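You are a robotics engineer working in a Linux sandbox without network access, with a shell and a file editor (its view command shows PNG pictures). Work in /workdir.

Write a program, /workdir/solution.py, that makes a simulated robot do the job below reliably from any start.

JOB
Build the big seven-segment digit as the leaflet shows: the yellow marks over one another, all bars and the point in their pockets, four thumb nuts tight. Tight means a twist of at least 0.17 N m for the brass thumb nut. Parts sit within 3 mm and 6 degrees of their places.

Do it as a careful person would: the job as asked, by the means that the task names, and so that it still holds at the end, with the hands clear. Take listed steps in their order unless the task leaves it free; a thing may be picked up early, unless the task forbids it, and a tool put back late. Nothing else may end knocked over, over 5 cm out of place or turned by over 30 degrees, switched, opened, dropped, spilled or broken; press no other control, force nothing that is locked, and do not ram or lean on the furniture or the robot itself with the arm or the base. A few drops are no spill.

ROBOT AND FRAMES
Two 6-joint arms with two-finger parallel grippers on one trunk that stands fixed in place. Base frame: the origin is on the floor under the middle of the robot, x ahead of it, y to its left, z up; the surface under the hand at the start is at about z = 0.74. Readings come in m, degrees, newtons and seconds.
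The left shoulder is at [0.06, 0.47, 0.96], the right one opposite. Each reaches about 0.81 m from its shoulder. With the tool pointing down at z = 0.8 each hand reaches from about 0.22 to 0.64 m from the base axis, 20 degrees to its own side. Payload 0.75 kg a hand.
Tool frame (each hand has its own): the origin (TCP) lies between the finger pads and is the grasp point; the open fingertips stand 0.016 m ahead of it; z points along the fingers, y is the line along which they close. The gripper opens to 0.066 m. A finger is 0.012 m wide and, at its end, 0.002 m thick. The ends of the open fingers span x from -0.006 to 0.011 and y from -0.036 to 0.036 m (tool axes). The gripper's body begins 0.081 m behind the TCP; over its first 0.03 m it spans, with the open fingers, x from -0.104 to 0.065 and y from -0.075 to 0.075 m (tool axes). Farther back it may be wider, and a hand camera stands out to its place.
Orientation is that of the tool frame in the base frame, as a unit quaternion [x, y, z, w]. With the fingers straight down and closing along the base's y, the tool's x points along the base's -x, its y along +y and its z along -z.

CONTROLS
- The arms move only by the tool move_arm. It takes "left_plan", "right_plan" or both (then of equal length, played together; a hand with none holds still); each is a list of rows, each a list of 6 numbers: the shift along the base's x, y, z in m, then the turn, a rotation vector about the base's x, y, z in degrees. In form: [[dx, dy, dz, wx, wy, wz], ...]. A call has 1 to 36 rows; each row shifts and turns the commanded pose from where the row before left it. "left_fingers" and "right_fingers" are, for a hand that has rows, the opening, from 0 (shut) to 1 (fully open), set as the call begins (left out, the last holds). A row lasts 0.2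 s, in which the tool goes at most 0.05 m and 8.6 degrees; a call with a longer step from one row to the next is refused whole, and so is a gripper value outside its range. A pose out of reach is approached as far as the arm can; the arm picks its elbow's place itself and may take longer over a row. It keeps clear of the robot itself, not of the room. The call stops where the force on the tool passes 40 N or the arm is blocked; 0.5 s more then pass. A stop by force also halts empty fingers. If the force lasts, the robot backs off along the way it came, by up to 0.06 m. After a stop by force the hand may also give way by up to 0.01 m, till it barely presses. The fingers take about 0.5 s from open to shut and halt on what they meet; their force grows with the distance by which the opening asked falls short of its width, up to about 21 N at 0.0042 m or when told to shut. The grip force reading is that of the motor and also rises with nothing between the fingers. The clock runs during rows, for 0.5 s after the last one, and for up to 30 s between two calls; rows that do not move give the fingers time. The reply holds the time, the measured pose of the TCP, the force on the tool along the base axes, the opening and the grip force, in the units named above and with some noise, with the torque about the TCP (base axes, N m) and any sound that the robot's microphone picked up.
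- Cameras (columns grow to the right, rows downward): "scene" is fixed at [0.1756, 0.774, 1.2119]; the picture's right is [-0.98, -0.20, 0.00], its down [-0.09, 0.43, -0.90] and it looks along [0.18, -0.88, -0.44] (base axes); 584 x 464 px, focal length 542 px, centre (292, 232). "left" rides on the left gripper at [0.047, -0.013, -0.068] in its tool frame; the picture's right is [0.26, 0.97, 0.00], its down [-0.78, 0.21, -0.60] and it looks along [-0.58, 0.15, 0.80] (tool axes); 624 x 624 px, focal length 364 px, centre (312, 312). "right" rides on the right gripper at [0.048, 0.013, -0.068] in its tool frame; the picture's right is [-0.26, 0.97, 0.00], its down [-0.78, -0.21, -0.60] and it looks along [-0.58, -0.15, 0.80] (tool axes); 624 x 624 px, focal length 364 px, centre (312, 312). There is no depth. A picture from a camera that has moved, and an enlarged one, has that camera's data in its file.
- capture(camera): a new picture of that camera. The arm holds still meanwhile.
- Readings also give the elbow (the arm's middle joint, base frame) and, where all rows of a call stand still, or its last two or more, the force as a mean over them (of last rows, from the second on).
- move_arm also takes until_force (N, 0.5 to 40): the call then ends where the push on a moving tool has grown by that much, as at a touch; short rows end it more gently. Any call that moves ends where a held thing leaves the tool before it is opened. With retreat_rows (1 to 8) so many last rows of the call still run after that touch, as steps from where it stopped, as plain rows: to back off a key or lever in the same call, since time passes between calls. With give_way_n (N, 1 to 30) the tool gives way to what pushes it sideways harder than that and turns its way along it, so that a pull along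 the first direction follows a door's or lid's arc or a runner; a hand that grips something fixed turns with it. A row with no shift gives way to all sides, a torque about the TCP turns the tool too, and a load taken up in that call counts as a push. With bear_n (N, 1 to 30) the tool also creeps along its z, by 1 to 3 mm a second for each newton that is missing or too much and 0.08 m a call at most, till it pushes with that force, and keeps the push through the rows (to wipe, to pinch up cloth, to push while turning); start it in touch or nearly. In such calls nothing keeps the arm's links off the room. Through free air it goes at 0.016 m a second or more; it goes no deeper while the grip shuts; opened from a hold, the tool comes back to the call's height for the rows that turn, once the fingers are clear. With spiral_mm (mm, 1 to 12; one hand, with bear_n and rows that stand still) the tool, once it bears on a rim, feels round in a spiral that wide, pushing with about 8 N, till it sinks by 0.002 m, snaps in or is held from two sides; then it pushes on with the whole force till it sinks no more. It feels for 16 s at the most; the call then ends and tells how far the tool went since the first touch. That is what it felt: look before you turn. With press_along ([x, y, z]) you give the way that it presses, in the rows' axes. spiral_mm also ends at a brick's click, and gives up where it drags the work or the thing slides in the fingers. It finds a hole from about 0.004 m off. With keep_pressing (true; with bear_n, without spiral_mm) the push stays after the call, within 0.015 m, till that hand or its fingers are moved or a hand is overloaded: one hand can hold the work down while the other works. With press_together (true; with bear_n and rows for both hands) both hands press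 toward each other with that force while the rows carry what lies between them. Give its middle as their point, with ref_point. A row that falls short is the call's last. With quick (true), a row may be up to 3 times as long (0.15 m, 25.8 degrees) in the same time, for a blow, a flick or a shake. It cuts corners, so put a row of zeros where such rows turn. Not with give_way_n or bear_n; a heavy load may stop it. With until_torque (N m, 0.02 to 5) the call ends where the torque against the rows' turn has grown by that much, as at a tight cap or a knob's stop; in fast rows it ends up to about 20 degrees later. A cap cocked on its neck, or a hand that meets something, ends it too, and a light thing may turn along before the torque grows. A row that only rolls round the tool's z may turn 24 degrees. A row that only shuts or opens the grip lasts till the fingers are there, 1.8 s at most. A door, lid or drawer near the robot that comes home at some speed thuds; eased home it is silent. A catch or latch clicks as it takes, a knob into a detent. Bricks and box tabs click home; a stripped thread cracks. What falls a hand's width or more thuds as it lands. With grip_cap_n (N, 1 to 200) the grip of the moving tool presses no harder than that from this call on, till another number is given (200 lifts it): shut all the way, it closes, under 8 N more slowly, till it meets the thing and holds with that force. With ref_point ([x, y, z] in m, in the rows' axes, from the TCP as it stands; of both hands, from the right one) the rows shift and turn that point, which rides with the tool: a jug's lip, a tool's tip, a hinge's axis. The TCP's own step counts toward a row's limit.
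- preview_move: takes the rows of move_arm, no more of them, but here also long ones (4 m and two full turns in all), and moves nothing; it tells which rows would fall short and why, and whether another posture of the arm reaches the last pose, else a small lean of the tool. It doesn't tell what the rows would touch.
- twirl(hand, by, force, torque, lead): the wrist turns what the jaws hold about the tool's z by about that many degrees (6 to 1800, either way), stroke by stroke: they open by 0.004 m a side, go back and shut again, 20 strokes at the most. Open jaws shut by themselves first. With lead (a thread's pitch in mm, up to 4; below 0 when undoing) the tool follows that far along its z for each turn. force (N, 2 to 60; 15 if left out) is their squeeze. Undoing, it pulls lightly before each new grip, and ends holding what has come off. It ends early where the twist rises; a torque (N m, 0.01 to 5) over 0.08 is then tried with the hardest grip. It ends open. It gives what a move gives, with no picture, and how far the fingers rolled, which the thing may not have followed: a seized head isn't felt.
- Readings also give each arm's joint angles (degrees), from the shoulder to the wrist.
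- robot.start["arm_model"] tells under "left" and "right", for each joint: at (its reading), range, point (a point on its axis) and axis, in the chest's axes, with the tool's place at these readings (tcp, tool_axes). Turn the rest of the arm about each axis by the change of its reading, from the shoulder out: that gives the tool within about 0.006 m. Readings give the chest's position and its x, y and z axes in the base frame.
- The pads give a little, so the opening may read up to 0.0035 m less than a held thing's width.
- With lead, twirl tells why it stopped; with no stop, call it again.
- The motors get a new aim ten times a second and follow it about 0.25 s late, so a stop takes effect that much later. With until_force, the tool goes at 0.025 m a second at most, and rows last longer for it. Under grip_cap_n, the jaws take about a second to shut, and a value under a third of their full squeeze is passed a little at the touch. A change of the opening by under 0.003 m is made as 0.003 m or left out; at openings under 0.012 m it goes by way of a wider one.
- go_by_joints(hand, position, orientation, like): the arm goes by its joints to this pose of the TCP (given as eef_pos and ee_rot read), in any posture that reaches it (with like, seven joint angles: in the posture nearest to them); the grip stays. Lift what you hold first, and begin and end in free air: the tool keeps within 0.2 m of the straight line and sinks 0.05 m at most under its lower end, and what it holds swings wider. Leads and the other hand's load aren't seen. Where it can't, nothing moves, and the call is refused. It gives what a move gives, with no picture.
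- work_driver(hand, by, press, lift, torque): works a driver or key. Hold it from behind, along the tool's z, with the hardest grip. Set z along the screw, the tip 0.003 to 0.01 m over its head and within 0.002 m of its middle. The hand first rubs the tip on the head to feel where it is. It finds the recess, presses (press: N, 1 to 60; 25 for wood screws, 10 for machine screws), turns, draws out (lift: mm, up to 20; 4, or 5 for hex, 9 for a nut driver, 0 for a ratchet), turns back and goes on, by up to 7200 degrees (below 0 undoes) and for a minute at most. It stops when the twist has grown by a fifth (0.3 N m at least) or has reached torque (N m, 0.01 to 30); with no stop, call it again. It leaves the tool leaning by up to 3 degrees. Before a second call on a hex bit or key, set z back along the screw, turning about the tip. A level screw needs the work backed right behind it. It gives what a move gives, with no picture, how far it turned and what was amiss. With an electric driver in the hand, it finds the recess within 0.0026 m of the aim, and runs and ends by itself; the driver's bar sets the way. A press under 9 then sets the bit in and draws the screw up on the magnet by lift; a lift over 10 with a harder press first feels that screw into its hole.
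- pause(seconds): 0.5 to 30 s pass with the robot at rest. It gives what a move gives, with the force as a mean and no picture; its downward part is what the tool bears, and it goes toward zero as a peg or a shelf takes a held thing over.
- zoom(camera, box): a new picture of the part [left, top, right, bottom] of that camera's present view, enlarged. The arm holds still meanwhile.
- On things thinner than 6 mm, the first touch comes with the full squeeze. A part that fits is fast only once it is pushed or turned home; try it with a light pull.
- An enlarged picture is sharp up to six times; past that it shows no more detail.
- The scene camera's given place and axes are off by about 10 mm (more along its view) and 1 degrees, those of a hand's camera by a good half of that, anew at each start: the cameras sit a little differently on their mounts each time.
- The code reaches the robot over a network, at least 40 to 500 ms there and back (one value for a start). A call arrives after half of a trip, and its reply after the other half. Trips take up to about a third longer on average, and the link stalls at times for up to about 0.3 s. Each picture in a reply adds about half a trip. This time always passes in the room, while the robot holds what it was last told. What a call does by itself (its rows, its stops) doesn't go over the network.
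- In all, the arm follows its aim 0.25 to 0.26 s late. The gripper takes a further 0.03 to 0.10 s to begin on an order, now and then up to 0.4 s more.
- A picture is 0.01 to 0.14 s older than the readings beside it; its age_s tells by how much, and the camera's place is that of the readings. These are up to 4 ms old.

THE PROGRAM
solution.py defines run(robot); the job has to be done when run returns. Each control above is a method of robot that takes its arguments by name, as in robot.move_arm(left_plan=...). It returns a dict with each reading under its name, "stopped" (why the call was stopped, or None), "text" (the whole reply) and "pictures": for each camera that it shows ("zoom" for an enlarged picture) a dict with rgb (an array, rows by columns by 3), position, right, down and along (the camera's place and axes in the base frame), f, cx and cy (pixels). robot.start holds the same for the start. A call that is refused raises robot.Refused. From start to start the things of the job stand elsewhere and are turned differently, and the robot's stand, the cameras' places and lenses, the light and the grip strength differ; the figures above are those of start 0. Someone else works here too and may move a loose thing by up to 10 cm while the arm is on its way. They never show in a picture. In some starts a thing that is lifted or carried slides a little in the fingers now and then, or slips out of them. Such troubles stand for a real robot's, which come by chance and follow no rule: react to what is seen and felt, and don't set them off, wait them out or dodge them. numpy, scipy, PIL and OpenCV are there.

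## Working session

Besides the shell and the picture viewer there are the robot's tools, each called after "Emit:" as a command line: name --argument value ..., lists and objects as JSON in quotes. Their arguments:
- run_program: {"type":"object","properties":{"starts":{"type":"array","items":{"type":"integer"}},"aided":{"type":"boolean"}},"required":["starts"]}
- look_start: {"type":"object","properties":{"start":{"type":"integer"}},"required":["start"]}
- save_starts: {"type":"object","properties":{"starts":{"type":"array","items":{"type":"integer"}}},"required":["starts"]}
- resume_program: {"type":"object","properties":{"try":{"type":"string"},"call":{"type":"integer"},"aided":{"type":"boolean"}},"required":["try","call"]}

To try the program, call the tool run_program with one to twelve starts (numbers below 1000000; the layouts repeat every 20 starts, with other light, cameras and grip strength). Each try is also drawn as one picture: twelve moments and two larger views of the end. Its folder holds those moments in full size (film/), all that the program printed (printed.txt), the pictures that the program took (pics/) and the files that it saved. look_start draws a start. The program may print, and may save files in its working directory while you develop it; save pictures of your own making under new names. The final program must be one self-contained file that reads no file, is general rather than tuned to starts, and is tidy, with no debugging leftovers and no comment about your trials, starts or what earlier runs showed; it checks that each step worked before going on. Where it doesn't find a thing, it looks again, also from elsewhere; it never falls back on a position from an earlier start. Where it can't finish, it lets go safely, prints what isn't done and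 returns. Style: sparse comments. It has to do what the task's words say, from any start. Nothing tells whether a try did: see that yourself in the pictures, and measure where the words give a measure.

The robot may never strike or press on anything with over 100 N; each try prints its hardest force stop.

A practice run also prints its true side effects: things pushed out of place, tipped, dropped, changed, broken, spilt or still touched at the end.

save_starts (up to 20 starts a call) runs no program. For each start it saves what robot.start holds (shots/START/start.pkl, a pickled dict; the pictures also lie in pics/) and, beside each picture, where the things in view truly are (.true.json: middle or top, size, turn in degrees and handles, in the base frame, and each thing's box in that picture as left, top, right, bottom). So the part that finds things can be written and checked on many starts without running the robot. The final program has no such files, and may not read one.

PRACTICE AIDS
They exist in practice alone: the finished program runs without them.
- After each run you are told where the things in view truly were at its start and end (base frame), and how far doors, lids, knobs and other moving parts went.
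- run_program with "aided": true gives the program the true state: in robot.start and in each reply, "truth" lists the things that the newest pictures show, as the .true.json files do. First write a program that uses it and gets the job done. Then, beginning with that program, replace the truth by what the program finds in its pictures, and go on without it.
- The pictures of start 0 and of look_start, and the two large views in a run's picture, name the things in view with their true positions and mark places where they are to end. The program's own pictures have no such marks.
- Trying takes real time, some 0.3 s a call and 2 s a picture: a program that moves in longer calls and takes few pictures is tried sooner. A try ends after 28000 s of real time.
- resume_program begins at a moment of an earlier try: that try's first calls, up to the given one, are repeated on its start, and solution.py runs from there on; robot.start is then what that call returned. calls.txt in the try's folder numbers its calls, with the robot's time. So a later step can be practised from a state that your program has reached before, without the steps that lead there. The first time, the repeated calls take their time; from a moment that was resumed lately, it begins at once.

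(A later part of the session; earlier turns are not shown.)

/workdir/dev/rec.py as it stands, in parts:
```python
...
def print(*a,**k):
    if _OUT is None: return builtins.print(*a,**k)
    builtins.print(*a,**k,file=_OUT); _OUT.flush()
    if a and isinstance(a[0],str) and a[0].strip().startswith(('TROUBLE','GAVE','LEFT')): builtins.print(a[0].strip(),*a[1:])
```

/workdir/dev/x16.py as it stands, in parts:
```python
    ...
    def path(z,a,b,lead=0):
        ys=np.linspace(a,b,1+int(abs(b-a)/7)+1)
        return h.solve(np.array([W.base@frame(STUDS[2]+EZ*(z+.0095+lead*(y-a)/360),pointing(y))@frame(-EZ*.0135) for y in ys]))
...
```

```bash
cd /workdir/runs; sed -n '56,58p;92,160p;191,207p' 032_start210/out.txt | sed -E "s/'//g; s/\[[-0-9. ]+\] tw/tw/" | cut -c1-330
```

```text
  grip s0.73 n68 [-0.6 0.3 0.2 -0.4 0.5 0.2] base s0.72 n35 [0.3 -0.0 0.1 0.1 0.0 -0.1] |in [-0.0 0.1 -1.0 -0.4 -0.1 -0.1]  grip s0.75 n69 [-0.1 0.2 0.1 -0.4 -0.2 0.2] off [0.0 -0.1 -1.0 -0.9 -0.2 -0.3] sits s0.86 n95 [0.1 0.6 -0.2 0.0 0.1 7.1] strokes right -45.0 45.0 15.0
base s0.70 n30 [1.2 0.2 -0.4 -0.2 0.1 0.1] nut s0.78 [[-0.4, 0.2, 0.2] z60.0 
   0 tw 0.14 w22.2 [-1.3 0.7 -0.1 -0.1 -0.1 0.1] [-3.5 -4.6 -0.3] 
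   1530 tw 0.12 w22.0 [0.3 0.3 -0.6 -0.1 -0.2 0.3] [-9.9 -9.3  3.8] 
   1575 tw 0.11 w22.0 [0.6 0.3 -0.8 -0.4 0.1 -0.4] [-1.3 -2.9  0.2] nut s0.62 [[-0.8, 0.5, 0.2] z55.8 []
   1620 tw 0.13 w22.0 [0.1 0.4 -0.7 -0.0 -0.3 -0.0] [-6.  -7.1  1.9] 
   1665 tw 0.12 w22.0 [-0.2 0.4 -0.9 -0.1 -0.3 0.1] [-7.7 -7.6  2.3] 
   1710 tw 0.08 w22.0 [-0.3 0.3 -1.2 -0.2 -0.1 0.1] [-6.2 -6.8  2.2] 
   1755 tw 0.12 w22.0 [0.1 0.4 0.1 -0.2 0.0 -0.0] [-4.4 -5.4 -0.1] nut s0.59 [[0.1, 0.1, -0.2] z55.1 []
   1800 tw 0.14 w22.0 [0.3 0.3 -1.6 -0.1 -0.1 0.1] [-7.  -7.5  1.9] idle 0.04

   1845 tw 0.05 w22.0 [0.1 0.3 0.2 -0.3 -0.1 0.0] [-6.6 -5.6  1.9] nut s0.61 [[-0.4, -0.2, 0.1] z54.9 []
   1875 tw 0.06 w22.2 [0.9 1.0 0.9 -0.2 -0.2 0.4] [-7.1 -6.7  1.2] nut s0.62 [[-0.2, 0.4, -0.0] z54.8 []
   1905 tw 0.09 w23.8 [-0.3 0.3 -1.2 -0.4 -0.0 0.4] [-5.6 -5.3  1.4] nut s0.64 [[0.2, -0.1, -0.1] z54.6 []
   1935 tw 0.09 w22.2 [0.2 0.0 -1.2 -0.1 -0.2 0.1] [-3.2 -4.8 -0.1] nut s0.63 [[0.3, 0.2, 0.1] z54.6 []
   1965 tw 0.12 w22.2 [0.3 0.5 0.1 -0.3 -0.3 0.4] [-7.3 -8.1  2.2] nut s0.60 [[-0.3, 0.1, 0.0] z54.6 []
   1995 tw 0.10 w23.8 [0.4 0.6 -1.0 -0.2 -0.5 0.5] [-7.5 -7.4  3.6] nut s0.63 [[0.0, -0.0, -0.0] z54.5 []
   2025 tw 0.03 w22.2 [0.8 0.7 -1.5 -0.2 -0.2 0.3] [-8.6 -8.1  4.2] nut s0.63 [[0.2, 0.2, -0.1] z54.3 []
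   2055 tw 0.09 w22.2 [0.2 0.2 -0.8 -0.2 -0.3 0.2] [-3.5 -4.7  0.1] nut s0.64 [[-0.4, 0.1, -0.0] z54.3 []
   2085 tw 0.10 w23.8 [0.4 0.3 -1.2 -0.3 -0.0 0.1] [-3.7 -4.   0.9] nut s0.61 [[0.3, 0.7, -0.3] z54.0 []
   2115 tw 0.18 w22.0 [0.1 0.7 -0.5 -0.2 -0.2 -0.3] [-6.3 -7.   2.4] nut s0.61 [[-0.3, -0.7, 0.1] z54.1 []
   2145 tw 0.06 w22.8 [0.2 0.4 -0.7 0.0 -0.2 0.1] [-6.9 -7.2  3.3] nut s0.61 [[-0.1, 0.0, 0.1] z54.1 []
   2175 tw 0.08 w23.8 [0.6 0.3 -0.9 -0.2 0.0 0.1] [-8.7 -7.5  2.8] nut s0.62 [[-0.2, 0.4, -0.1] z54.1 []
   2205 tw 0.30 w23.4 [2.4 1.8 -0.4 0.4 -0.4 -0.4] [-16.9 -13.7   6.4] nut s0.64 [[-0.3, 0.0, -0.1] z54.0 []
   2235 tw 0.39 w23.4 [2.2 1.6 -0.3 0.6 -0.7 -0.1] [-11.7 -11.3   6. ] nut s0.65 [[-0.0, 0.4, 0.2] z54.3 []base s0.53 n16 [-0.2 0.2 0.3 0.5 -0.2 0.0] nut s0.90 [[-0.4, -0.2, -0.0] z54.2 firm 2

nut [92.0, -48.0] c1094 left relay 4.2 tilt 0 0,0 pick s0.86 [-0.1 0.7 0.8 0.1 0.1 -0.1] err [-0.3 -0.4 1.0 -0.3 -0.1 -0.6] w22.2/32
  grip s0.97 n83 [-0.4 -0.3 -0.1 0.3 -0.4 -2.3] in [-0.2 0.4 -1.0 -0.4 -0.2 0.1]  grip s0.96 n76 [0.3 -0.0 -0.3 0.0 0.3 -2.6] off [-0.4 0.2 -1.3 -0.5 0.0 -2.5] 
nut [92.0, -48.0] c1122 right final 1.7 tilt 0 30,30 pick s0.86 [-0.6 -1.7 -0.9 -0.2 0.1 0.2] err [0.3 1.7 2.1 0.4 -0.3 -0.5] w22.2/32
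  grip s0.85 n75 [0.2 0.1 -1.1 -0.4 0.4 -0.8] base s0.50 n50 [-4.0 0.8 -0.5 0.6 0.3 0.4] [-0.0 -2.0,-1.2][-0.1 -2.8,-2.4][0.1 -1.2,-0.9][-0.3 -1.8,-1.8][-0.1 -2.3,-1.7][-0.3 -2.2,-1.6][-0.2 -1.7,-0.9][-0.0 -1.2,-1.7][-0.2 -1.4,-0.5]
  again  grip s0.84 n75 [0.2 0.0 -0.5 -0.3 1.2 -0.9] base s0.84 n84 [-5.6 -0.5 0.5 0.1 -0.1 0.7] |in [-0.2 -0.1 0.3 -0.0 0.2 -0.7]  grip s0.89 n80 [-0.2 -0.0 0.1 0.0 0.0 -0.8] off [-0.4 -0.2 0.3 0.3 0.5 -1.4] sits s0.90 n99 [0.3 0.5 0.0 -0.1 0.1 6.6] strokes right -37.5 97.5 37.5
base s0.82 n50 [0.5 -0.1 -0.3 0.2 0.1 0.2] nut s0.90 [[0.5, 0.4, 0.1] z60.3 
   0 tw 0.12 w22.2 [-1.0 0.7 -1.2 -0.3 0.0 0.2] [-6.3 -6.3  0.2] 
   98 tw 0.16 w22.0 [-0.2 0.3 -0.3 -0.4 -0.0 0.1] [-8.3 -6.2  0.6] nut s0.85 [[-0.8, 0.2, 0.5] z60.2 [(142.0, 0.816)]
   195 tw 0.14 w22.0 [-0.6 0.6 -1.1 -0.2 -0.0 0.0] [-6.7 -6.3  0. ] 
   292 tw 0.16 w22.0 [-0.8 0.7 -1.7 -0.3 0.2 -0.1] [-6.7 -6.4  1.3] nut s0.85 [[-0.2, -0.0, -0.1] z59.5 [(-37.0, 0.816)]
   390 tw 0.18 w22.0 [-0.9 0.7 -1.7 -0.3 0.1 0.1] [-8.8 -7.9  2.4] 
   488 tw 0.13 w22.0 [-0.5 0.7 -1.3 -0.3 -0.0 0.1] [-4.9 -6.4  0.3] nut s0.87 [[-0.3, -0.0, 0.1] z59.1 [(142.0, 0.815)]
   585 tw 0.16 w22.0 [0.7 0.6 0.4 -0.4 -0.2 -0.2] [-6.8 -6.6  0.9] 
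   682 tw 0.14 w22.0 [-0.6 1.1 -1.3 -0.3 -0.0 -0.1] [-5.3 -5.3  0.6] nut s0.83 [[-0.5, -0.5, -0.1] z58.5 [(-37.0, 0.815)]
   780 tw 0.15 w22.0 [-1.1 1.0 -0.8 -0.3 -0.1 0.2] [-7.7 -5.9  1.1] 
   878 tw 0.14 w22.0 [-0.6 1.3 -0.7 -0.4 0.0 0.1] [-6.3 -6.4  0.3] nut s0.84 [[-0.3, -0.7, 0.1] z58.0 [(143.0, 0.814)]
   975 tw 0.15 w22.0 [0.5 0.3 -0.4 -0.2 -0.1 -0.1] [-6.5 -5.8 -0.2] 
   1072 tw 0.14 w22.0 [0.0 0.6 -0.4 -0.3 -0.1 0.0] [-6.3 -6.5  1.1] nut s0.80 [[-0.2, -0.1, 0.1] z57.6 [(-38.0, 0.814)]
   1170 tw 0.17 w22.0 [-0.6 0.5 -1.6 -0.4 0.1 -0.2] [-4.2 -5.3  0.4] 
   1268 tw 0.10 w22.0 [-0.2 0.5 -0.5 -0.3 0.1 -0.4] [-4.6 -5.6  0.5] nut s0.80 [[0.0, -0.0, 0.0] z57.1 [(143.0, 0.813)]
   1365 tw 0.12 w22.0 [-0.0 0.5 -0.6 -0.4 0.1 -0.2] [-5.1 -5.2  1.2] 
   1462 tw 0.17 w22.0 [0.1 0.8 -0.2 -0.3 0.0 -0.2] [-7.1 -6.8  2. ] nut s0.85 [[-0.4, -0.1, 0.2] z56.8 [(-37.0, 0.813)]
   1560 tw 0.17 w22.0 [-0.9 1.0 -1.0 -0.4 -0.1 0.0] [-5.5 -6.   0.1] 
   1658 tw 0.10 w22.0 [0.1 1.1 -0.9 -0.1 -0.0 -0.2] [-6.  -5.9  1.3] nut s0.82 [[-0.6, -0.5, -0.0] z56.2 [(143.0, 0.812)]
   1755 tw 0.12 w22.0 [-0.2 1.6 1.3 -0.3 -0.2 0.2] [-8.  -6.9  0.9] idle 0.04

   1852 tw 0.07 w23.9 [-1.8 1.2 -1.6 -0.4 0.3 0.2] [-2.8 -3.   1.2] nut s0.63 [[0.1, -1.5, -0.4] z55.5 [(22.0, 0.812)]
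   1882 tw 0.10 w22.2 [0.7 0.5 0.5 -0.0 -0.4 0.2] [-5.9 -5.8  1. ] nut s0.69 [[-0.2, 0.0, -0.0] z55.4 [(-1.0, 0.812)]
   1912 tw 0.04 w22.2 [0.5 0.8 -0.2 -0.2 -0.2 0.2] [-6.  -3.7  1. ] nut s0.62 [[-0.1, 0.0, -0.1] z55.2 [(-42.0, 0.812)]
   1942 tw 0.07 w23.8 [0.1 0.4 0.5 -0.3 -0.2 0.1] [-3.2 -2.4  1.2] nut s0.61 [[0.2, 0.2, 0.1] z55.3 [(-73.0, 0.812)]
   1972 tw 0.09 w22.2 [-0.4 0.4 -0.8 -0.5 0.0 0.0] [-4.5 -2.9  0.5] nut s0.70 [[-0.1, -0.5, -0.2] z55.0 [(-90.0, 0.812)]
   2002 tw 0.10 w23.4 [0.4 0.5 0.5 -0.2 -0.1 0.3] [-5.3 -4.4  0.1] nut s0.69 [[0.0, 0.1, 0.0] z55.0 [(-123.0, 0.811)]
   2032 tw 0.08 w23.8 [0.6 0.7 -0.2 -0.5 -0.1 0.0] [-5.2 -4.4  1.1] nut s0.69 [[0.0, 0.1, 0.0] z54.9 [(-152.0, 0.811)]
   2062 tw 0.06 w22.2 [0.5 0.5 -0.5 -0.3 -0.3 0.3] [-2.6 -2.7  1.4] nut s0.72 [[-0.5, -0.1, 0.2] z55.0 [(179.0, 0.811)]
   2092 tw 0.06 w22.2 [0.9 0.9 0.5 -0.3 -0.2 -0.0] [-1.7 -2.6 -0.1] nut s0.64 [[-0.1, 0.1, -0.0] z54.9 [(140.0, 0.811)]
   2122 tw 0.03 w23.8 [0.0 0.4 0.1 -0.3 -0.2 0.1] [-3.5 -2.  -0.6] nut s0.63 [[-0.1, 0.0, 0.3] z55.0 [(109.0, 0.811)]
   2152 tw 0.07 w22.2 [0.8 0.7 0.4 -0.2 -0.2 0.4] [-8.5 -6.3  2.6] nut s0.73 [[0.1, -0.0, -0.2] z54.8 [(88.0, 0.811)]
   2182 tw 0.04 w22.2 [0.5 0.8 0.1 -0.4 -0.1 -0.2] [-3.9 -4.8  0. ] nut s0.64 [[-0.1, -0.2, -0.1] z54.6 [(49.0, 0.811)]
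   2212 tw 0.10 w23.8 [-0.7 0.0 -1.3 -0.5 0.4 0.3] [-1.4 -2.5  1.3] nut s0.63 [[-0.0, 0.2, 0.0] z54.5 [(18.0, 0.811)]
   2242 tw 0.07 w22.2 [0.4 0.8 -0.3 -0.3 -0.2 -0.0] [-1.8 -2.5 -0.2] nut s0.71 [[0.0, -0.4, -0.3] z54.2 [(-1.0, 0.811)]
   2272 tw 0.23 w23.4 [-0.8 0.2 -1.4 -0.2 -0.1 -0.0] [-5.2 -5.1  1.4] nut s0.71 [[-0.4, -0.1, 0.4] z54.7 [(-33.0, 0.811)]
   2302 tw 0.30 w22.2 [0.2 0.5 -0.0 -0.0 0.1 0.1] [-7.  -5.1  2.7] nut s0.64 [[0.2, 0.2, -0.2] z54.3 [(-39.0, 0.811)]
   2332 tw 0.31 w22.2 [0.5 1.0 0.4 0.2 0.1 -0.2] [-5.7 -4.4  2.1] nut s0.65 [[-0.2, -0.2, 0.2] z54.6 [(-40.0, 0.811)]base s0.85 n56 [-2.5 -1.6 0.0 0.0 -0.0 -1.5] nut s0.91 [[3.2, 3.7, 0.6] z55.0 firm 2

nut [-92.0, 48.0] c1452 left final 0.7 tilt 11 13,22 pick s0.90 [-1.0 -1.1 1.2 -2.8 2.8 1.6] err [0.3 0.0 0.6 -0.1 -0.1 -0.0] w22.2/32
  grip s0.89 n77 [1.0 -0.4 -1.1 0.5 3.8 -0.6] base s0.79 n128 [-0.6 1.7 -0.5 -0.0 -0.1 -0.3] |in [-0.1 -0.5 -0.4 -0.6 -0.2 -0.2]  grip s0.96 n82 [0.2 -0.2 -0.4 -0.5 -0.4 -0.9] off [0.2 -0.8 -0.7 -0.2 -0.0 -1.2] sits s0.90 n99 [-0.1 0.3 0.7 -0.0 -0.0 8.4] strokes right 0.0 300.0 142.5
   1800 tw 0.06 w22.2 [-0.1 0.8 -1.1 0.1 -0.1 0.3] [-2.2 -3.5 -0.6] idle 0.04

   1872 tw 0.05 w22.2 [-0.6 0.2 -0.8 0.0 0.0 0.2] [-0.1 -1.2  0.3] nut s0.92 [[-0.5, -0.2, 0.2] z55.3 [(103.0, 0.811)]
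   1902 tw 0.09 w23.8 [-0.5 0.4 -0.5 0.0 -0.1 -0.2] [1.3 0.6 2.7] nut s0.91 [[-0.2, -0.1, 0.4] z55.7 [(73.0, 0.811)]
   1932 tw 0.10 w23.6 [-0.6 0.2 -0.7 0.1 -0.0 -0.3] [ 1.6  0.7 -0.6] nut s0.92 [[-0.1, -0.2, 0.1] z55.6 [(43.0, 0.811)]
   1962 tw 0.03 w22.0 [0.0 0.6 -0.4 0.1 -0.3 0.4] [-0.9 -1.3  0.9] nut s0.91 [[-0.2, 0.4, 0.2] z55.8 [(12.0, 0.811)]
   1992 tw 0.04 w23.6 [-0.9 0.2 -0.4 -0.0 0.0 0.2] [1.6 0.7 1. ] nut s0.91 [[-0.1, -0.0, 0.1] z55.7 [(-19.0, 0.811)]
   2022 tw 0.04 w23.6 [-0.4 0.5 -0.5 0.1 -0.0 0.1] [2.1 0.  1. ] nut s0.90 [[0.2, -0.1, -0.1] z55.5 [(-49.0, 0.811)]
   2052 tw 0.02 w22.0 [0.4 0.6 -0.0 0.0 -0.1 0.2] [ 0.3  1.4 -0.5] nut s0.92 [[-0.3, 0.2, 0.2] z55.6 [(-80.0, 0.811)]
   2082 tw 0.11 w22.4 [1.1 1.5 -0.0 0.2 -0.4 -0.0] [-1.2 -1.4  1. ] nut s0.94 [[-0.2, 0.2, -0.0] z55.5 [(-117.0, 0.811)]
   2112 tw 0.09 w23.8 [-0.3 -0.0 -1.8 0.0 -0.2 0.3] [-0.3 -1.2  0.5] nut s0.92 [[-0.1, 0.1, -0.1] z55.3 [(-148.0, 0.811)]
   2142 tw 0.30 w22.0 [-0.5 0.2 -0.8 0.0 0.0 -0.6] [ 0.9 -1.2  0.4] nut s0.90 [[-0.1, 0.2, 0.1] z55.4 [(-167.0, 0.811)]
   2172 tw 0.21 w22.0 [0.2 0.8 -0.5 0.1 -0.1 -0.5] [1.2 0.1 0. ] nut s0.92 [[-0.1, 0.1, -0.1] z55.2 [(-169.0, 0.811)]
   2202 tw 0.35 w21.7 [4.4 3.8 -0.6 1.1 -1.0 -0.7] [-5.5 -4.8  6.4] nut s0.90 [[-0.1, 0.1, 0.1] z55.2 [(-172.0, 0.811)]
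   2232 tw 0.30 w21.9 [4.3 3.2 -0.6 0.9 -1.0 -0.6] [-7.  -6.1  2.6] nut s0.91 [[-0.2, 0.2, 0.1] z55.2 [(-173.0, 0.811)]base s0.94 n173 [-1.0 1.2 0.1 -0.1 0.0 -0.7] nut s0.89 [[1.3, -2.2, 0.7] z56.1 firm 2

LEFT []
```

```bash
cd /workdir/runs; cat 032_start210/printed.txt | cut -c1-300 | head; grep -n "nut \[\|TROUBLE\|checkpoint\|strokes" 032_start203/out.txt | sed -E "s/.*(strokes)/\1/" | cut -c1-150 | head -70
```

```text
TROUBLE the right arm cannot reach that far c208
TROUBLE the spacer has slid too far in the fingers c212
LEFT []
3:checkpoint step0 call 54
15:  grip s0.92 n60 [-0.3 -0.2 0.0 -0.2 -0.3 0.1] base s0.94 n139 [0.4 0.0 0.4 -0.0 -0.1 0.0] |[0.6 0.0,0.6][0.5 0.1,0.6][0.7 -0.6,-0.2][0.6 -0.2,0.7]
18:  grip s0.91 n170 [-0.2 -0.0 0.3 0.2 0.0 0.1]   grip s0.91 n170 [-0.1 0.0 0.1 -0.0 -0.2 -0.1] base s0.00 n0 [0.0 0.0 -0.0 0.1 -0.1 -0.0] |  grip s0
21:  grip s0.95 n172 [-0.3 0.1 0.3 -0.6 -0.1 0.4]   grip s0.94 n172 [-0.0 -0.0 0.0 0.0 0.0 -0.1] base s0.00 n0 [0.0 -0.0 -0.4 0.1 0.1 0.0] |  grip s0.
28:  grip s0.87 n51 [1.0 0.0 -1.0 0.3 0.8 -0.1] base s0.93 n189 [-0.7 0.2 -0.1 0.0 0.0 0.1] |in [-0.5 0.1 -1.1 0.6 -0.3 0.1]  grip s1.00 n45 [-0.7 -0.
39:  grip s0.78 n34 [-0.1 -0.0 1.0 -0.7 1.0 0.0] base s0.88 n115 [0.3 -0.1 0.1 -0.0 0.1 -0.1] |in [-0.2 0.7 -0.6 0.4 -0.3 0.2]  grip s0.95 n19 [-0.5 -
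41:nut [92.0, 48.0] c883 left final 2.7 tilt 0 37,38 pick s0.98 [0.5 0.5 -0.0 0.0 -0.1 -0.1] err [-1.1 -0.2 1.1 -0.3 0.5 -0.5] w23.8/32
strokes left -45.0 75.0 29.999999999999993
82:TROUBLE the base has moved c1162
84:nut [92.0, 48.0] c1184 left final 2.1 tilt 0 30,30 pick s0.92 [0.2 -0.4 -0.1 -0.0 0.2 -0.3] err [0.2 -0.9 0.2 0.1 -0.1 -0.1] w23.0/33
90:TROUBLE the nut does not go down c1514
92:TROUBLE the left arm stopped (stopped in row 2 (left hand): the held thing left the tool; the commanded pose is now the measured one) c1518
94:nut [92.0, -48.0] c1540 left relay 4.7 tilt 0 8,8 pick s0.96 [-0.0 0.2 -0.4 0.1 0.1 0.6] err [0.3 0.4 0.5 0.1 -0.4 0.1] w23.8/33
96:nut [92.0, -48.0] c1566 right final 2.4 tilt 0 30,30 pick s1.00 [-0.2 0.2 -0.1 -0.1 -0.0 0.5] err [1.1 -0.2 1.1 -0.6 -0.3 -0.0] w23.0/33
strokes right -30.0 75.0 30.0
114:TROUBLE the right arm stopped (stopped in row 2 (right hand): the held thing left the tool; the commanded pose is now the measured one) c1752
strokes right -37.5 105.0 45.0
138:nut [92.0, 48.0] c1909 left final 2.3 tilt 42 5,38 pick s0.89 [0.2 -0.4 0.2 -0.4 -0.2 -0.3] err [-0.3 -0.1 -0.1 0.2 -0.1 -0.1] w23.8/32
144:TROUBLE the nut does not go down c2260
146:nut [92.0, 48.0] c2277 left final 2.2 tilt 0 30,30 pick s1.00 [-0.1 0.3 -0.0 0.4 0.0 -0.6] err [0.4 0.0 1.2 -0.5 -0.0 0.3] w23.8/33
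152:TROUBLE the nut does not go down c2664
154:nut [92.0, 48.0] c2678 left final 2.8 tilt 0 30,30 pick s1.00 [-0.0 0.0 0.1 0.5 -0.1 0.6] err [-0.2 -0.9 0.6 -0.8 0.0 0.7] w23.0/33
160:TROUBLE the nut does not go down c3080
162:nut [-92.0, 48.0] c3096 left final 0.5 tilt 0 7,8 pick s0.95 [-0.2 0.3 -0.2 -0.0 0.0 0.7] err [0.2 -1.0 -0.2 -0.5 0.2 -0.3] w22.4/34
strokes left 0.0 300.0 142.5
202:nut [92.0, 48.0] c3345 left final 2.0 tilt 0 30,30 pick s0.99 [0.1 -0.0 0.2 0.3 0.1 0.2] err [-0.2 0.7 -0.0 0.2 -0.1 0.4] w23.0/33
208:TROUBLE the nut does not go down c3724
210:nut [92.0, 48.0] c3739 left final 2.7 tilt 0 30,30 pick s1.00 [0.0 0.1 0.1 0.1 0.1 -0.3] err [0.1 0.8 -0.8 -0.1 -0.3 0.3] w23.8/33
216:TROUBLE the nut does not go down c4108
218:nut [92.0, 48.0] c4122 left final 3.7 tilt 0 38,37 pick s0.91 [-0.6 0.2 -0.2 0.2 0.4 0.1] err [0.8 0.0 -0.1 -0.2 -0.2 0.1] w23.8/33
224:TROUBLE the nut does not go down c4533
226:nut [-92.0, -48.0] c4550 left final 3.3 tilt 0 22,22 pick s0.95 [-0.2 0.3 -0.6 -0.0 -0.2 0.6] err [-0.3 0.3 0.3 -0.0 -0.0 -0.5] w23.0/32
strokes right 0.0 300.0 142.5
249:nut [92.0, 48.0] c4706 left final 3.4 tilt 4 34,30 pick s0.74 [0.3 0.2 3.7 1.7 1.2 -0.5] err [0.1 -0.1 -0.3 0.2 -0.1 0.4] w23.0/33
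252:TROUBLE the left arm cannot reach that far c4725
254:TROUBLE the left arm stopped (stopped in row 11 (left hand): the force on the tool passed its limit at 40 N (the readings are from after the stop)
256:TROUBLE the nut slipped out c4731
258:nut [92.0, 48.0] c4750 left final 4.6 tilt 4 41,38 pick s0.84 [-1.2 1.0 4.0 2.6 2.3 -3.4] err [0.5 -0.2 -0.1 -0.5 0.1 -1.8] w23.8/33
260:TROUBLE the left arm stopped (stopped in row 4 (left hand): the arm was blocked; the commanded pose is now the measured one) c4763
262:TROUBLE the left arm stopped (stopped in row 23 (left hand): the held thing left the tool; the commanded pose is now the measured one) c4766
264:TROUBLE the nut is not where it was c4779
266:nut [92.0, 48.0] c4804 left relay 5.7 tilt 13 21,8 pick s0.73 [-1.4 0.1 5.8 -0.3 4.8 -0.5] 
267:TROUBLE the nut has moved c4807
269:nut [92.0, 48.0] c4824 left final 3.2 tilt 10 29,38 pick s0.72 [2.9 -0.3 5.1 -3.5 -8.0 -0.0] 
270:TROUBLE the nut has moved c4826
272:nut [92.0, 48.0] c4843 left final 4.4 tilt 10 32,30 pick s0.74 [0.5 2.1 3.9 7.0 -0.2 4.5] err [-0.3 -0.2 -0.4 0.3 -0.1 0.7] w24.5/33
274:TROUBLE the left arm stopped (stopped in row 21 (left hand): the held thing left the tool; the commanded pose is now the measured one) c4856
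276:TROUBLE the nut cannot be brought to its place c4874
278:TROUBLE no nut can be brought to its place c4884
280:nut [92.0, 48.0] c4897 left final 7.6 tilt 8 38,45 pick s0.42 [2.8 -0.4 3.4 -3.0 -4.0 -1.3] 
281:TROUBLE the nut has moved c4899
283:nut [92.0, 48.0] c4916 right relay 9.1 tilt 9 34,38 pick s0.72 [1.3 -0.1 4.5 -1.4 -5.4 -2.1] err [-2.0 -1.4 2.5 0.0 -0.3 -0.7] w23.5/33
289:TROUBLE the nut does not go down c5304
```

```bash
cd /workdir/runs; sed -n '41,94p' 032_start203/out.txt | sed -E "s/'//g; s/\[[-0-9. ]+\] tw/tw/" | cut -c1-300
```

```text
nut [92.0, 48.0] c883 left final 2.7 tilt 0 37,38 pick s0.98 [0.5 0.5 -0.0 0.0 -0.1 -0.1] err [-1.1 -0.2 1.1 -0.3 0.5 -0.5] w23.8/32
  grip s0.67 n70 [-0.1 -0.3 -0.4 0.3 0.1 -0.1] base s0.86 n90 [0.5 0.6 -0.3 0.0 -0.0 0.1] |in [0.8 1.0 -1.0 -0.3 -0.2 -0.0]  grip s0.66 n70 [0.1 -0.0 -0.1 0.2 1.1 0.0] off [0.9 0.9 -1.0 -1.0 -1.1 0.1] sits s0.92 n101 [-0.4 -0.6 -0.0 0.1 0.1 -0.5] strokes left -45.0 75.0 29.999999999999993
base s0.84 n74 [-0.2 -0.0 -0.4 0.0 0.0 -0.0] nut s0.75 [[-0.5, -0.4, 0.2] z60.1 
   0 tw 0.16 w23.6 [-0.3 -0.2 -0.1 -0.1 0.2 0.1] [-7.4  2.5  1. ] 
   75 tw 0.15 w22.1 [-0.4 0.3 -1.0 0.1 0.2 -0.2] [-6.9  3.8  2.2] 
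   150 tw 0.09 w23.5 [-0.4 0.3 -1.1 -0.1 0.4 0.2] [-9.5  6.5  1.7] nut s0.68 [[0.3, 1.0, 0.0] z59.5 [(47.0, 0.816)]
   225 tw 0.15 w23.6 [0.6 -0.3 1.2 -0.3 -0.0 0.1] [-7.4  3.4  0. ] 
   300 tw 0.14 w22.1 [0.5 0.0 -0.6 -0.1 0.3 0.1] [-7.6  4.8  2.6] 
   375 tw 0.11 w23.3 [0.3 0.4 -1.5 0.0 0.2 -0.2] [-6.6  3.8  2.2] nut s0.65 [[-0.8, 1.2, 0.2] z59.1 [(-179.0, 0.816)]
   450 tw 0.15 w23.6 [0.3 0.3 -0.7 -0.0 0.2 -0.2] [-4.6  0.5  0.1] 
   525 tw 0.11 w22.1 [0.2 0.1 -0.7 -0.0 0.1 0.0] [-6.7  3.   0.9] 
   600 tw 0.17 w23.5 [0.2 0.3 -1.1 0.1 0.3 -0.2] [-5.   2.3 -0.4] nut s0.66 [[-0.3, 1.0, -0.2] z58.3 [(-44.0, 0.815)]
   675 tw 0.12 w23.6 [0.2 0.2 -1.3 0.1 0.3 -0.1] [-7.2  3.2  2.2] 
   750 tw 0.14 w22.1 [0.6 -0.9 2.6 -0.6 0.1 0.2] [-7.7  4.   0.6] 
   825 tw 0.15 w23.1 [0.3 0.3 -1.6 -0.1 0.3 -0.1] [-6.8  4.6  2.1] nut s0.64 [[-0.7, 1.1, -0.0] z57.6 [(89.0, 0.814)]
   900 tw 0.19 w23.8 [0.2 -0.2 -0.0 -0.2 0.2 0.0] [-6.1  2.9  0.6] 
   975 tw 0.10 w22.1 [0.2 0.6 -1.0 -0.0 0.3 0.2] [-8.   3.2  1.3] 
   1050 tw 0.15 w23.5 [0.3 0.4 -1.1 -0.1 0.2 0.3] [-7.9  3.4  1.7] nut s0.66 [[-0.5, 1.3, 0.0] z57.0 [(-134.0, 0.814)]
   1125 tw 0.17 w23.6 [0.4 1.1 -1.5 -0.0 0.3 0.0] [-5.9  1.1  0.3] 
   1200 tw 0.16 w22.1 [0.5 0.2 -1.1 -0.1 0.2 -0.2] [-7.2  5.4  1.1] 
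   1275 tw 0.15 w23.5 [0.7 0.9 -1.3 -0.1 0.2 -0.3] [-7.1  4.3  1.3] nut s0.66 [[-1.3, 1.6, -0.1] z56.3 [(2.0, 0.813)]
   1350 tw 0.11 w23.5 [0.3 -0.5 0.8 -0.2 0.0 0.1] [-5.2  2.3  0.7] 
   1425 tw 0.14 w22.1 [0.3 -0.7 0.5 -0.2 0.1 -0.1] [-7.3  4.   1. ] 
   1500 tw 0.17 w23.6 [0.4 0.2 -1.0 -0.1 0.3 -0.4] [-5.7  2.1  0.9] nut s0.66 [[-0.5, 0.8, 0.2] z55.8 [(139.0, 0.812)]
   1575 tw 0.13 w23.5 [-0.1 0.1 -1.1 0.0 0.2 -0.0] [-6.8  4.3  2.5] 
   1650 tw 0.12 w22.1 [0.0 -0.0 -1.7 -0.1 0.2 0.1] [-6.9  4.2  2.4] 
   1725 tw 0.13 w23.6 [0.1 0.0 -1.2 -0.1 0.3 -0.1] [-7.3  5.7  2.6] nut s0.62 [[-0.4, 1.6, -0.0] z55.2 [(-86.0, 0.812)]
   1800 tw 0.17 w22.3 [-0.2 -0.4 -0.2 0.1 0.3 -0.1] [-4.3  0.9  0.6] idle 0.05

   1872 tw 0.08 w23.6 [-0.2 0.1 -0.9 -0.2 0.3 0.1] [-3.5  1.3  2.1] nut s0.66 [[-0.7, 0.7, -0.1] z54.8 [(-178.0, 0.812)]
   1902 tw 0.06 w22.1 [-0.5 0.3 -0.8 -0.2 0.2 0.4] [-5.6  4.4  2.8] nut s0.67 [[-0.4, 0.5, 0.2] z54.9 [(153.0, 0.811)]
   1932 tw 0.10 w23.3 [0.0 -0.2 -0.8 -0.2 0.4 0.1] [-5.3  4.1  2.7] nut s0.69 [[0.4, 0.2, -0.2] z54.6 [(122.0, 0.811)]
   1962 tw 0.07 w23.6 [0.4 -0.2 -1.3 -0.3 0.3 0.2] [-5.6  4.3  3.1] nut s0.63 [[-0.6, 0.6, 0.2] z54.7 [(93.0, 0.811)]
   1992 tw 0.03 w22.1 [-0.4 -0.1 -1.0 -0.2 0.5 0.1] [-4.   3.6  3.9] nut s0.65 [[-0.5, 0.8, 0.2] z54.8 [(63.0, 0.811)]
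   2022 tw 0.07 w23.5 [0.3 -0.6 -0.8 -0.1 0.4 0.2] [-5.5  3.2  1.9] nut s0.66 [[-0.0, 0.6, -0.2] z54.5 [(32.0, 0.811)]
   2052 tw 0.09 w23.6 [-0.2 -0.1 -0.5 -0.1 0.4 0.1] [-6.7  3.9  3. ] nut s0.67 [[-0.2, 0.8, -0.0] z54.4 [(3.0, 0.811)]
   2082 tw 0.06 w22.1 [-0.1 0.1 -0.4 -0.2 0.4 0.3] [-4.6  2.8  1.2] nut s0.64 [[-0.3, 0.0, -0.1] z54.4 [(-26.0, 0.811)]
   2112 tw 0.08 w23.5 [0.0 -0.3 -1.1 -0.3 0.5 0.2] [-2.2  1.   0.4] nut s0.70 [[-0.1, 1.0, -0.3] z54.1 [(-58.0, 0.811)]
   2142 tw 0.06 w22.8 [0.8 -1.0 1.1 -0.3 0.1 0.2] [-7.4  4.8  2.9] nut s0.57 [[-0.7, 0.6, 0.2] z54.3 [(-80.0, 0.811)]
   2172 tw 0.34 w23.0 [0.5 -0.4 -1.2 -0.0 0.1 -0.1] [-6.1  3.3  1.1] nut s0.63 [[-0.4, 0.3, -0.2] z54.1 [(-106.0, 0.811)]
   2202 tw 0.30 w22.6 [0.5 -0.8 -0.0 -0.2 -0.2 -0.2] [-9.8  6.7  4.6] nut s0.63 [[0.1, 0.0, 0.1] z54.2 [(-107.0, 0.811)]base s0.25 n21 [-0.4 1.3 -0.2 -0.2 0.2 1.1] 
TROUBLE the base has moved c1162
base s0.87 n251 [-0.0 0.1 0.1 -0.0 -0.0 0.0] 
nut [92.0, 48.0] c1184 left final 2.1 tilt 0 30,30 pick s0.92 [0.2 -0.4 -0.1 -0.0 0.2 -0.3] err [0.2 -0.9 0.2 0.1 -0.1 -0.1] w23.0/33
  grip s0.91 n84 [0.2 -0.1 -0.2 -0.2 0.2 -0.1] base s0.81 n74 [0.2 0.3 -0.3 0.0 0.1 0.0] [1.0 -1.2,1.3][1.1 -1.9,2.0][0.9 -2.7,1.8][1.0 -2.5,2.3][1.0 -1.7,1.9][1.1 -2.9,2.3][1.2 -2.2,1.8][1.1 -2.2,1.0][0.9 -2.2,1.5]
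  again  grip s0.87 n78 [-0.0 -0.1 -0.6 -0.4 0.4 -0.7] base s0.83 n75 [-0.2 -0.2 0.0 -0.0 0.0 -0.1] [1.7 -2.1,1.3][1.6 -1.7,1.5][1.6 -2.3,1.8][1.5 -2.1,1.6][1.4 -2.3,1.2][1.4 -2.4,1.4][1.4 -2.1,1.6][1.3 -2.6,2.0][1.4 -1.8,1.7]
  again  grip s0.82 n73 [0.2 0.0 -0.5 -0.6 0.5 -0.4] base s0.81 n73 [0.3 -0.0 -0.1 -0.0 -0.0 -0.0] [1.7 -2.1,1.6][2.0 -2.4,1.4][1.7 -1.9,1.2][1.6 -2.0,1.3][1.9 -1.6,1.1][1.6 -1.8,1.8][1.8 -1.9,1.2][1.6 -2.2,1.5][1.5 -2.6,1.7]
  again  grip s0.85 n79 [-0.0 -0.0 -0.0 -0.4 0.4 -0.7] base s0.81 n73 [0.0 -0.3 0.1 -0.0 -0.0 -0.0] [1.5 -1.7,1.3][1.5 -1.8,1.2][1.5 -3.2,2.3][1.5 -2.2,1.7][1.5 -1.8,1.7][1.5 -2.4,1.6][1.7 -2.0,2.3][1.5 -2.3,2.1][1.6 -1.9,1.6]
  again
TROUBLE the nut does not go down c1514
  grip s0.89 n83 [0.1 -0.1 -0.2 -0.2 0.5 -0.6] 
TROUBLE the left arm stopped (stopped in row 2 (left hand): the held thing left the tool; the commanded pose is now the measured one) c1518
base s0.86 n245 [-0.0 0.0 0.2 0.0 -0.0 0.0] 
nut [92.0, -48.0] c1540 left relay 4.7 tilt 0 8,8 pick s0.96 [-0.0 0.2 -0.4 0.1 0.1 0.6] err [0.3 0.4 0.5 0.1 -0.4 0.1] w23.8/33
```

```bash
cd /workdir/runs; sed -n '700,730p' 032_start200/calls.txt | cut -c1-150; python3 - <<'E'
import os,glob,re
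for run in ('032_start200','032_start210'):
    F=sorted(glob.glob(run+'/pics/*.png'),key=lambda f:int(os.path.basename(f).split('_')[0]))
    t0=os.path.getmtime(F[0])
    print(run,len(F),[(os.path.basename(f)[:9],round(os.path.getmtime(f)-t0)) for f in F[::12]])
E
```

```text
700 1342.4 s move_arm
701 1343.6 s move_arm
702 1344.9 s move_arm
703 1346.2 s move_arm
704 1347.4 s move_arm
705 1348.8 s move_arm
706 1350.0 s move_arm
707 1351.3 s move_arm
708 1352.5 s move_arm
709 1353.8 s move_arm
710 1355.1 s move_arm
711 1356.3 s move_arm
712 1357.6 s move_arm
713 1357.9 s capture
714 1359.3 s move_arm
715 1361.8 s move_arm
716 1362.1 s capture
717 1370.6 s move_arm
718 1377.0 s move_arm
719 1378.3 s move_arm
720 1386.4 s move_arm
721 1391.2 s move_arm
722 1391.6 s capture
723 1393.0 s move_arm
724 1394.3 s move_arm
725 1395.5 s move_arm
726 1396.8 s move_arm
727 1402.4 s move_arm
728 1403.7 s move_arm
729 1404.9 s move_arm
730 1413.0 s move_arm
032_start200 249 [('000_scene', 0), ('036_left.', 0), ('074_right', 0), ('187_left.', 0), ('324_zoom.', 0), ('398_right', 0), ('455_right', 0), ('508_zoom.', 0), ('590_right', 0), ('655_zoom.', 0), ('736_left.', 0), ('911_right', 0), ('975_right', 0), ('1040_righ', 0), ('1112_righ', 0), ('1200_righ', 0), ('1267_left', 0), ('1355_left', 0), ('1416_left', 0), ('1480_left', 0), ('1566_righ', 0)]
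032_start210 250 [('000_scene', 0), ('035_left.', 0), ('076_right', 0), ('181_left.', 0), ('306_right', 0), ('395_zoom.', 0), ('492_right', 0), ('542_right', 0), ('612_right', 0), ('686_zoom.', 0), ('776_right', 0), ('849_zoom.', 0), ('1036_righ', 0), ('1134_righ', 0), ('1206_righ', 0), ('1401_righ', 0), ('1488_righ', 0), ('1554_left', 0), ('1647_righ', 0), ('1726_left', 0), ('1818_righ', 0)]
```

```bash
cd /workdir/runs; cut -c1-420 032_start202/out.txt | sed -E "s/(\[-?[0-9.]+ -?[0-9.]+,-?[0-9.]+\]){3}((\[-?[0-9.]+ -?[0-9.]+,-?[0-9.]+\]){4})/.../" | head -50
```

```text
calibration left 22 1.1 2.3
calibration right 21 1.0 5.7
checkpoint step0 call 55

spacer [92.0, 48.0] c59 left final 1.7 tilt 0 22,22 pick s0.74 [0.2 0.7 -0.2 -0.3 0.1 -0.1] err [-0.3 0.4 -0.7 -0.3 -0.4 -0.1] w13.3/26
  grip s0.80 n50 [-0.1 -0.0 -0.9 0.2 0.3 -0.1] base s0.93 n120 [-0.0 0.5 -0.2 -0.0 0.0 0.1] |[0.3 -0.7,0.4]|in [-0.1 -0.1 -0.8 0.0 -0.1 0.1]  grip s0.63 n28 [-0.1 0.1 0.1 -0.1 -0.0 0.0] off [-0.3 -0.1 -0.7 -0.0 0.1 0.1] sits s0.84 n61 [0.2 0.5 0.4 -0.1 -0.1 -0.0] 
spacer [92.0, -48.0] c102 left relay 3.1 tilt 0 0,0 pick s0.85 [-0.4 -0.1 0.3 0.0 -0.1 0.2] err [-0.1 -0.8 0.4 -0.2 -0.2 -0.2] w13.6/26
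  grip s0.93 n63 [0.8 -0.0 -1.1 0.0 0.3 -0.1] in [-0.4 1.4 -1.3 0.2 -0.5 -0.1]  grip s0.94 n64 [0.0 -0.0 -0.1 -0.0 -0.3 -0.1] off [-0.4 1.5 -1.4 0.0 -0.2 -0.2] 
spacer [92.0, -48.0] c127 right final 0.0 tilt 0 0,0 pick s0.87 [0.1 0.9 0.5 -0.1 -0.0 0.2] err [-0.3 0.8 0.5 0.1 -0.3 0.3] w13.3/26
  grip s0.86 n53 [1.8 -0.2 -0.9 0.0 0.3 -0.0] base s0.98 n91 [0.4 -0.1 0.7 -0.1 -0.3 -0.1] [-0.5 -1.2,-0.6]|[-0.3 -0.4,-0.2][-0.5 -0.1,-0.5]|in [-0.3 -0.2 -1.3 0.0 -0.0 -0.4]  grip s0.69 n30 [-0.1 -0.1 -0.0 0.3 -0.1 -0.0] off [-0.2 -0.1 -1.3 0.1 -0.3 -0.5] sits s0.79 n51 [0.2 -0.6 0.3 0.0 0.2 0.0] 
spacer [-92.0, 48.0] c197 left final 0.0 tilt 0 0,0 pick s0.77 [0.6 -0.3 0.1 -0.1 0.4 0.3] err [0.1 -0.0 -0.5 -0.1 -0.3 -0.1] w14.0/26
  grip s0.89 n58 [0.3 0.1 -1.2 -0.4 0.4 0.0] base s0.88 n149 [-0.2 -0.5 -0.6 0.1 0.3 0.1] ||in [0.1 -0.5 -0.9 -0.2 0.2 -0.3]  grip s0.78 n27 [-0.1 -0.0 0.4 0.2 0.4 -0.0] off [0.2 -0.5 -0.5 -0.3 0.6 -0.3] sits s0.66 n45 [-0.1 0.5 0.4 0.1 0.1 -0.0] 
spacer [-92.0, -48.0] c238 left relay 6.8 tilt 91 1,0 pick s0.94 [-0.1 0.8 -0.6 0.3 0.0 -0.1] err [0.6 -0.9 0.6 -0.4 -0.4 0.0] w12.9/26
  grip s0.86 n58 [0.3 0.1 -0.5 -0.0 0.5 -0.2] in [-0.2 0.1 -1.0 0.1 -0.2 0.2]  grip s0.76 n51 [0.0 0.0 -0.2 -0.1 -0.3 -0.2] off [-0.2 0.1 -1.1 -0.3 -0.2 -0.0] 
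spacer [-92.0, -48.0] c264 left final 4.1 tilt 90 37,52 pick s0.87 [-0.0 -0.1 0.2 0.2 0.0 0.0] err [0.0 0.2 0.4 0.4 0.1 -0.1] w12.9/26
  grip s0.99 n31 [1.7 0.1 2.2 0.3 0.2 -0.3] base s0.97 n138 [0.8 -0.0 0.7 0.2 -0.3 -0.0] [-0.4 0.3,1.0][-0.2 -0.2,0.9][0.1 -0.5,1.8]||in [0.2 0.8 -6.6 0.6 -0.1 -0.9]  grip s0.56 n19 [0.2 0.2 -0.7 0.6 1.3 -0.9] off [1.2 0.4 -6.9 1.0 -1.7 -0.9] 
  again  grip s0.99 n31 [-0.1 -0.2 0.6 -0.6 -0.5 0.8] base s0.94 n129 [0.1 -0.1 -0.3 -0.0 -0.0 0.1] |[0.6 0.2,0.6]|in [0.2 0.7 -9.7 1.0 0.4 -0.1]  grip s0.56 n18 [-0.1 -0.1 -0.1 -0.0 0.4 0.0] off [0.4 0.7 -9.8 0.7 0.1 -0.1] 
  again  grip s0.99 n31 [0.1 0.1 -0.1 -0.1 0.2 0.1] base s0.97 n135 [-0.1 -0.2 0.0 0.0 0.0 0.0] [0.5 -1.0,1.3]|[0.7 1.1,1.0]|in [0.1 0.9 -10.2 1.2 0.5 -1.1]  grip s0.64 n20 [-0.1 -0.1 -0.0 0.0 0.2 -0.1] off [0.2 0.9 -10.3 1.2 0.3 -1.1] 
  again  grip s0.98 n30 [0.0 0.0 0.0 -0.2 0.1 0.3] base s0.97 n135 [0.1 -0.4 0.1 -0.0 -0.0 0.1] [0.1 -0.9,1.8][0.2 -0.5,1.3]||in [-0.1 0.9 -9.8 0.8 0.0 -1.0]  grip s0.58 n19 [0.1 0.1 -0.3 0.5 0.1 -0.8] off [0.3 1.0 -9.9 1.6 -0.5 -1.0] 
  again
TROUBLE the spacer does not go down c428

TROUBLE there is no place to put the spacer down c429

TROUBLE there is no place to put the spacer down c430

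TROUBLE there is no place to put the spacer down c430

TROUBLE there is no place to put the spacer down c430

TROUBLE there is no place to put the spacer down c430

TROUBLE there is no place to put the spacer down c430

TROUBLE there is no place to put the spacer down c430

TROUBLE there is no place to put the spacer down c430

TROUBLE there is no place to put the spacer down c430

TROUBLE there is no place to put the spacer down c430

TROUBLE there is no place to put the spacer down c430

TROUBLE there is no place to put the spacer down c430
GAVE UP there is no place to put the spacer down

LEFT ['the four spacers', 'the lamp board', 'the reflector', 'the cross bars', 'the upright bars and the point', 'the four tight nuts']
```

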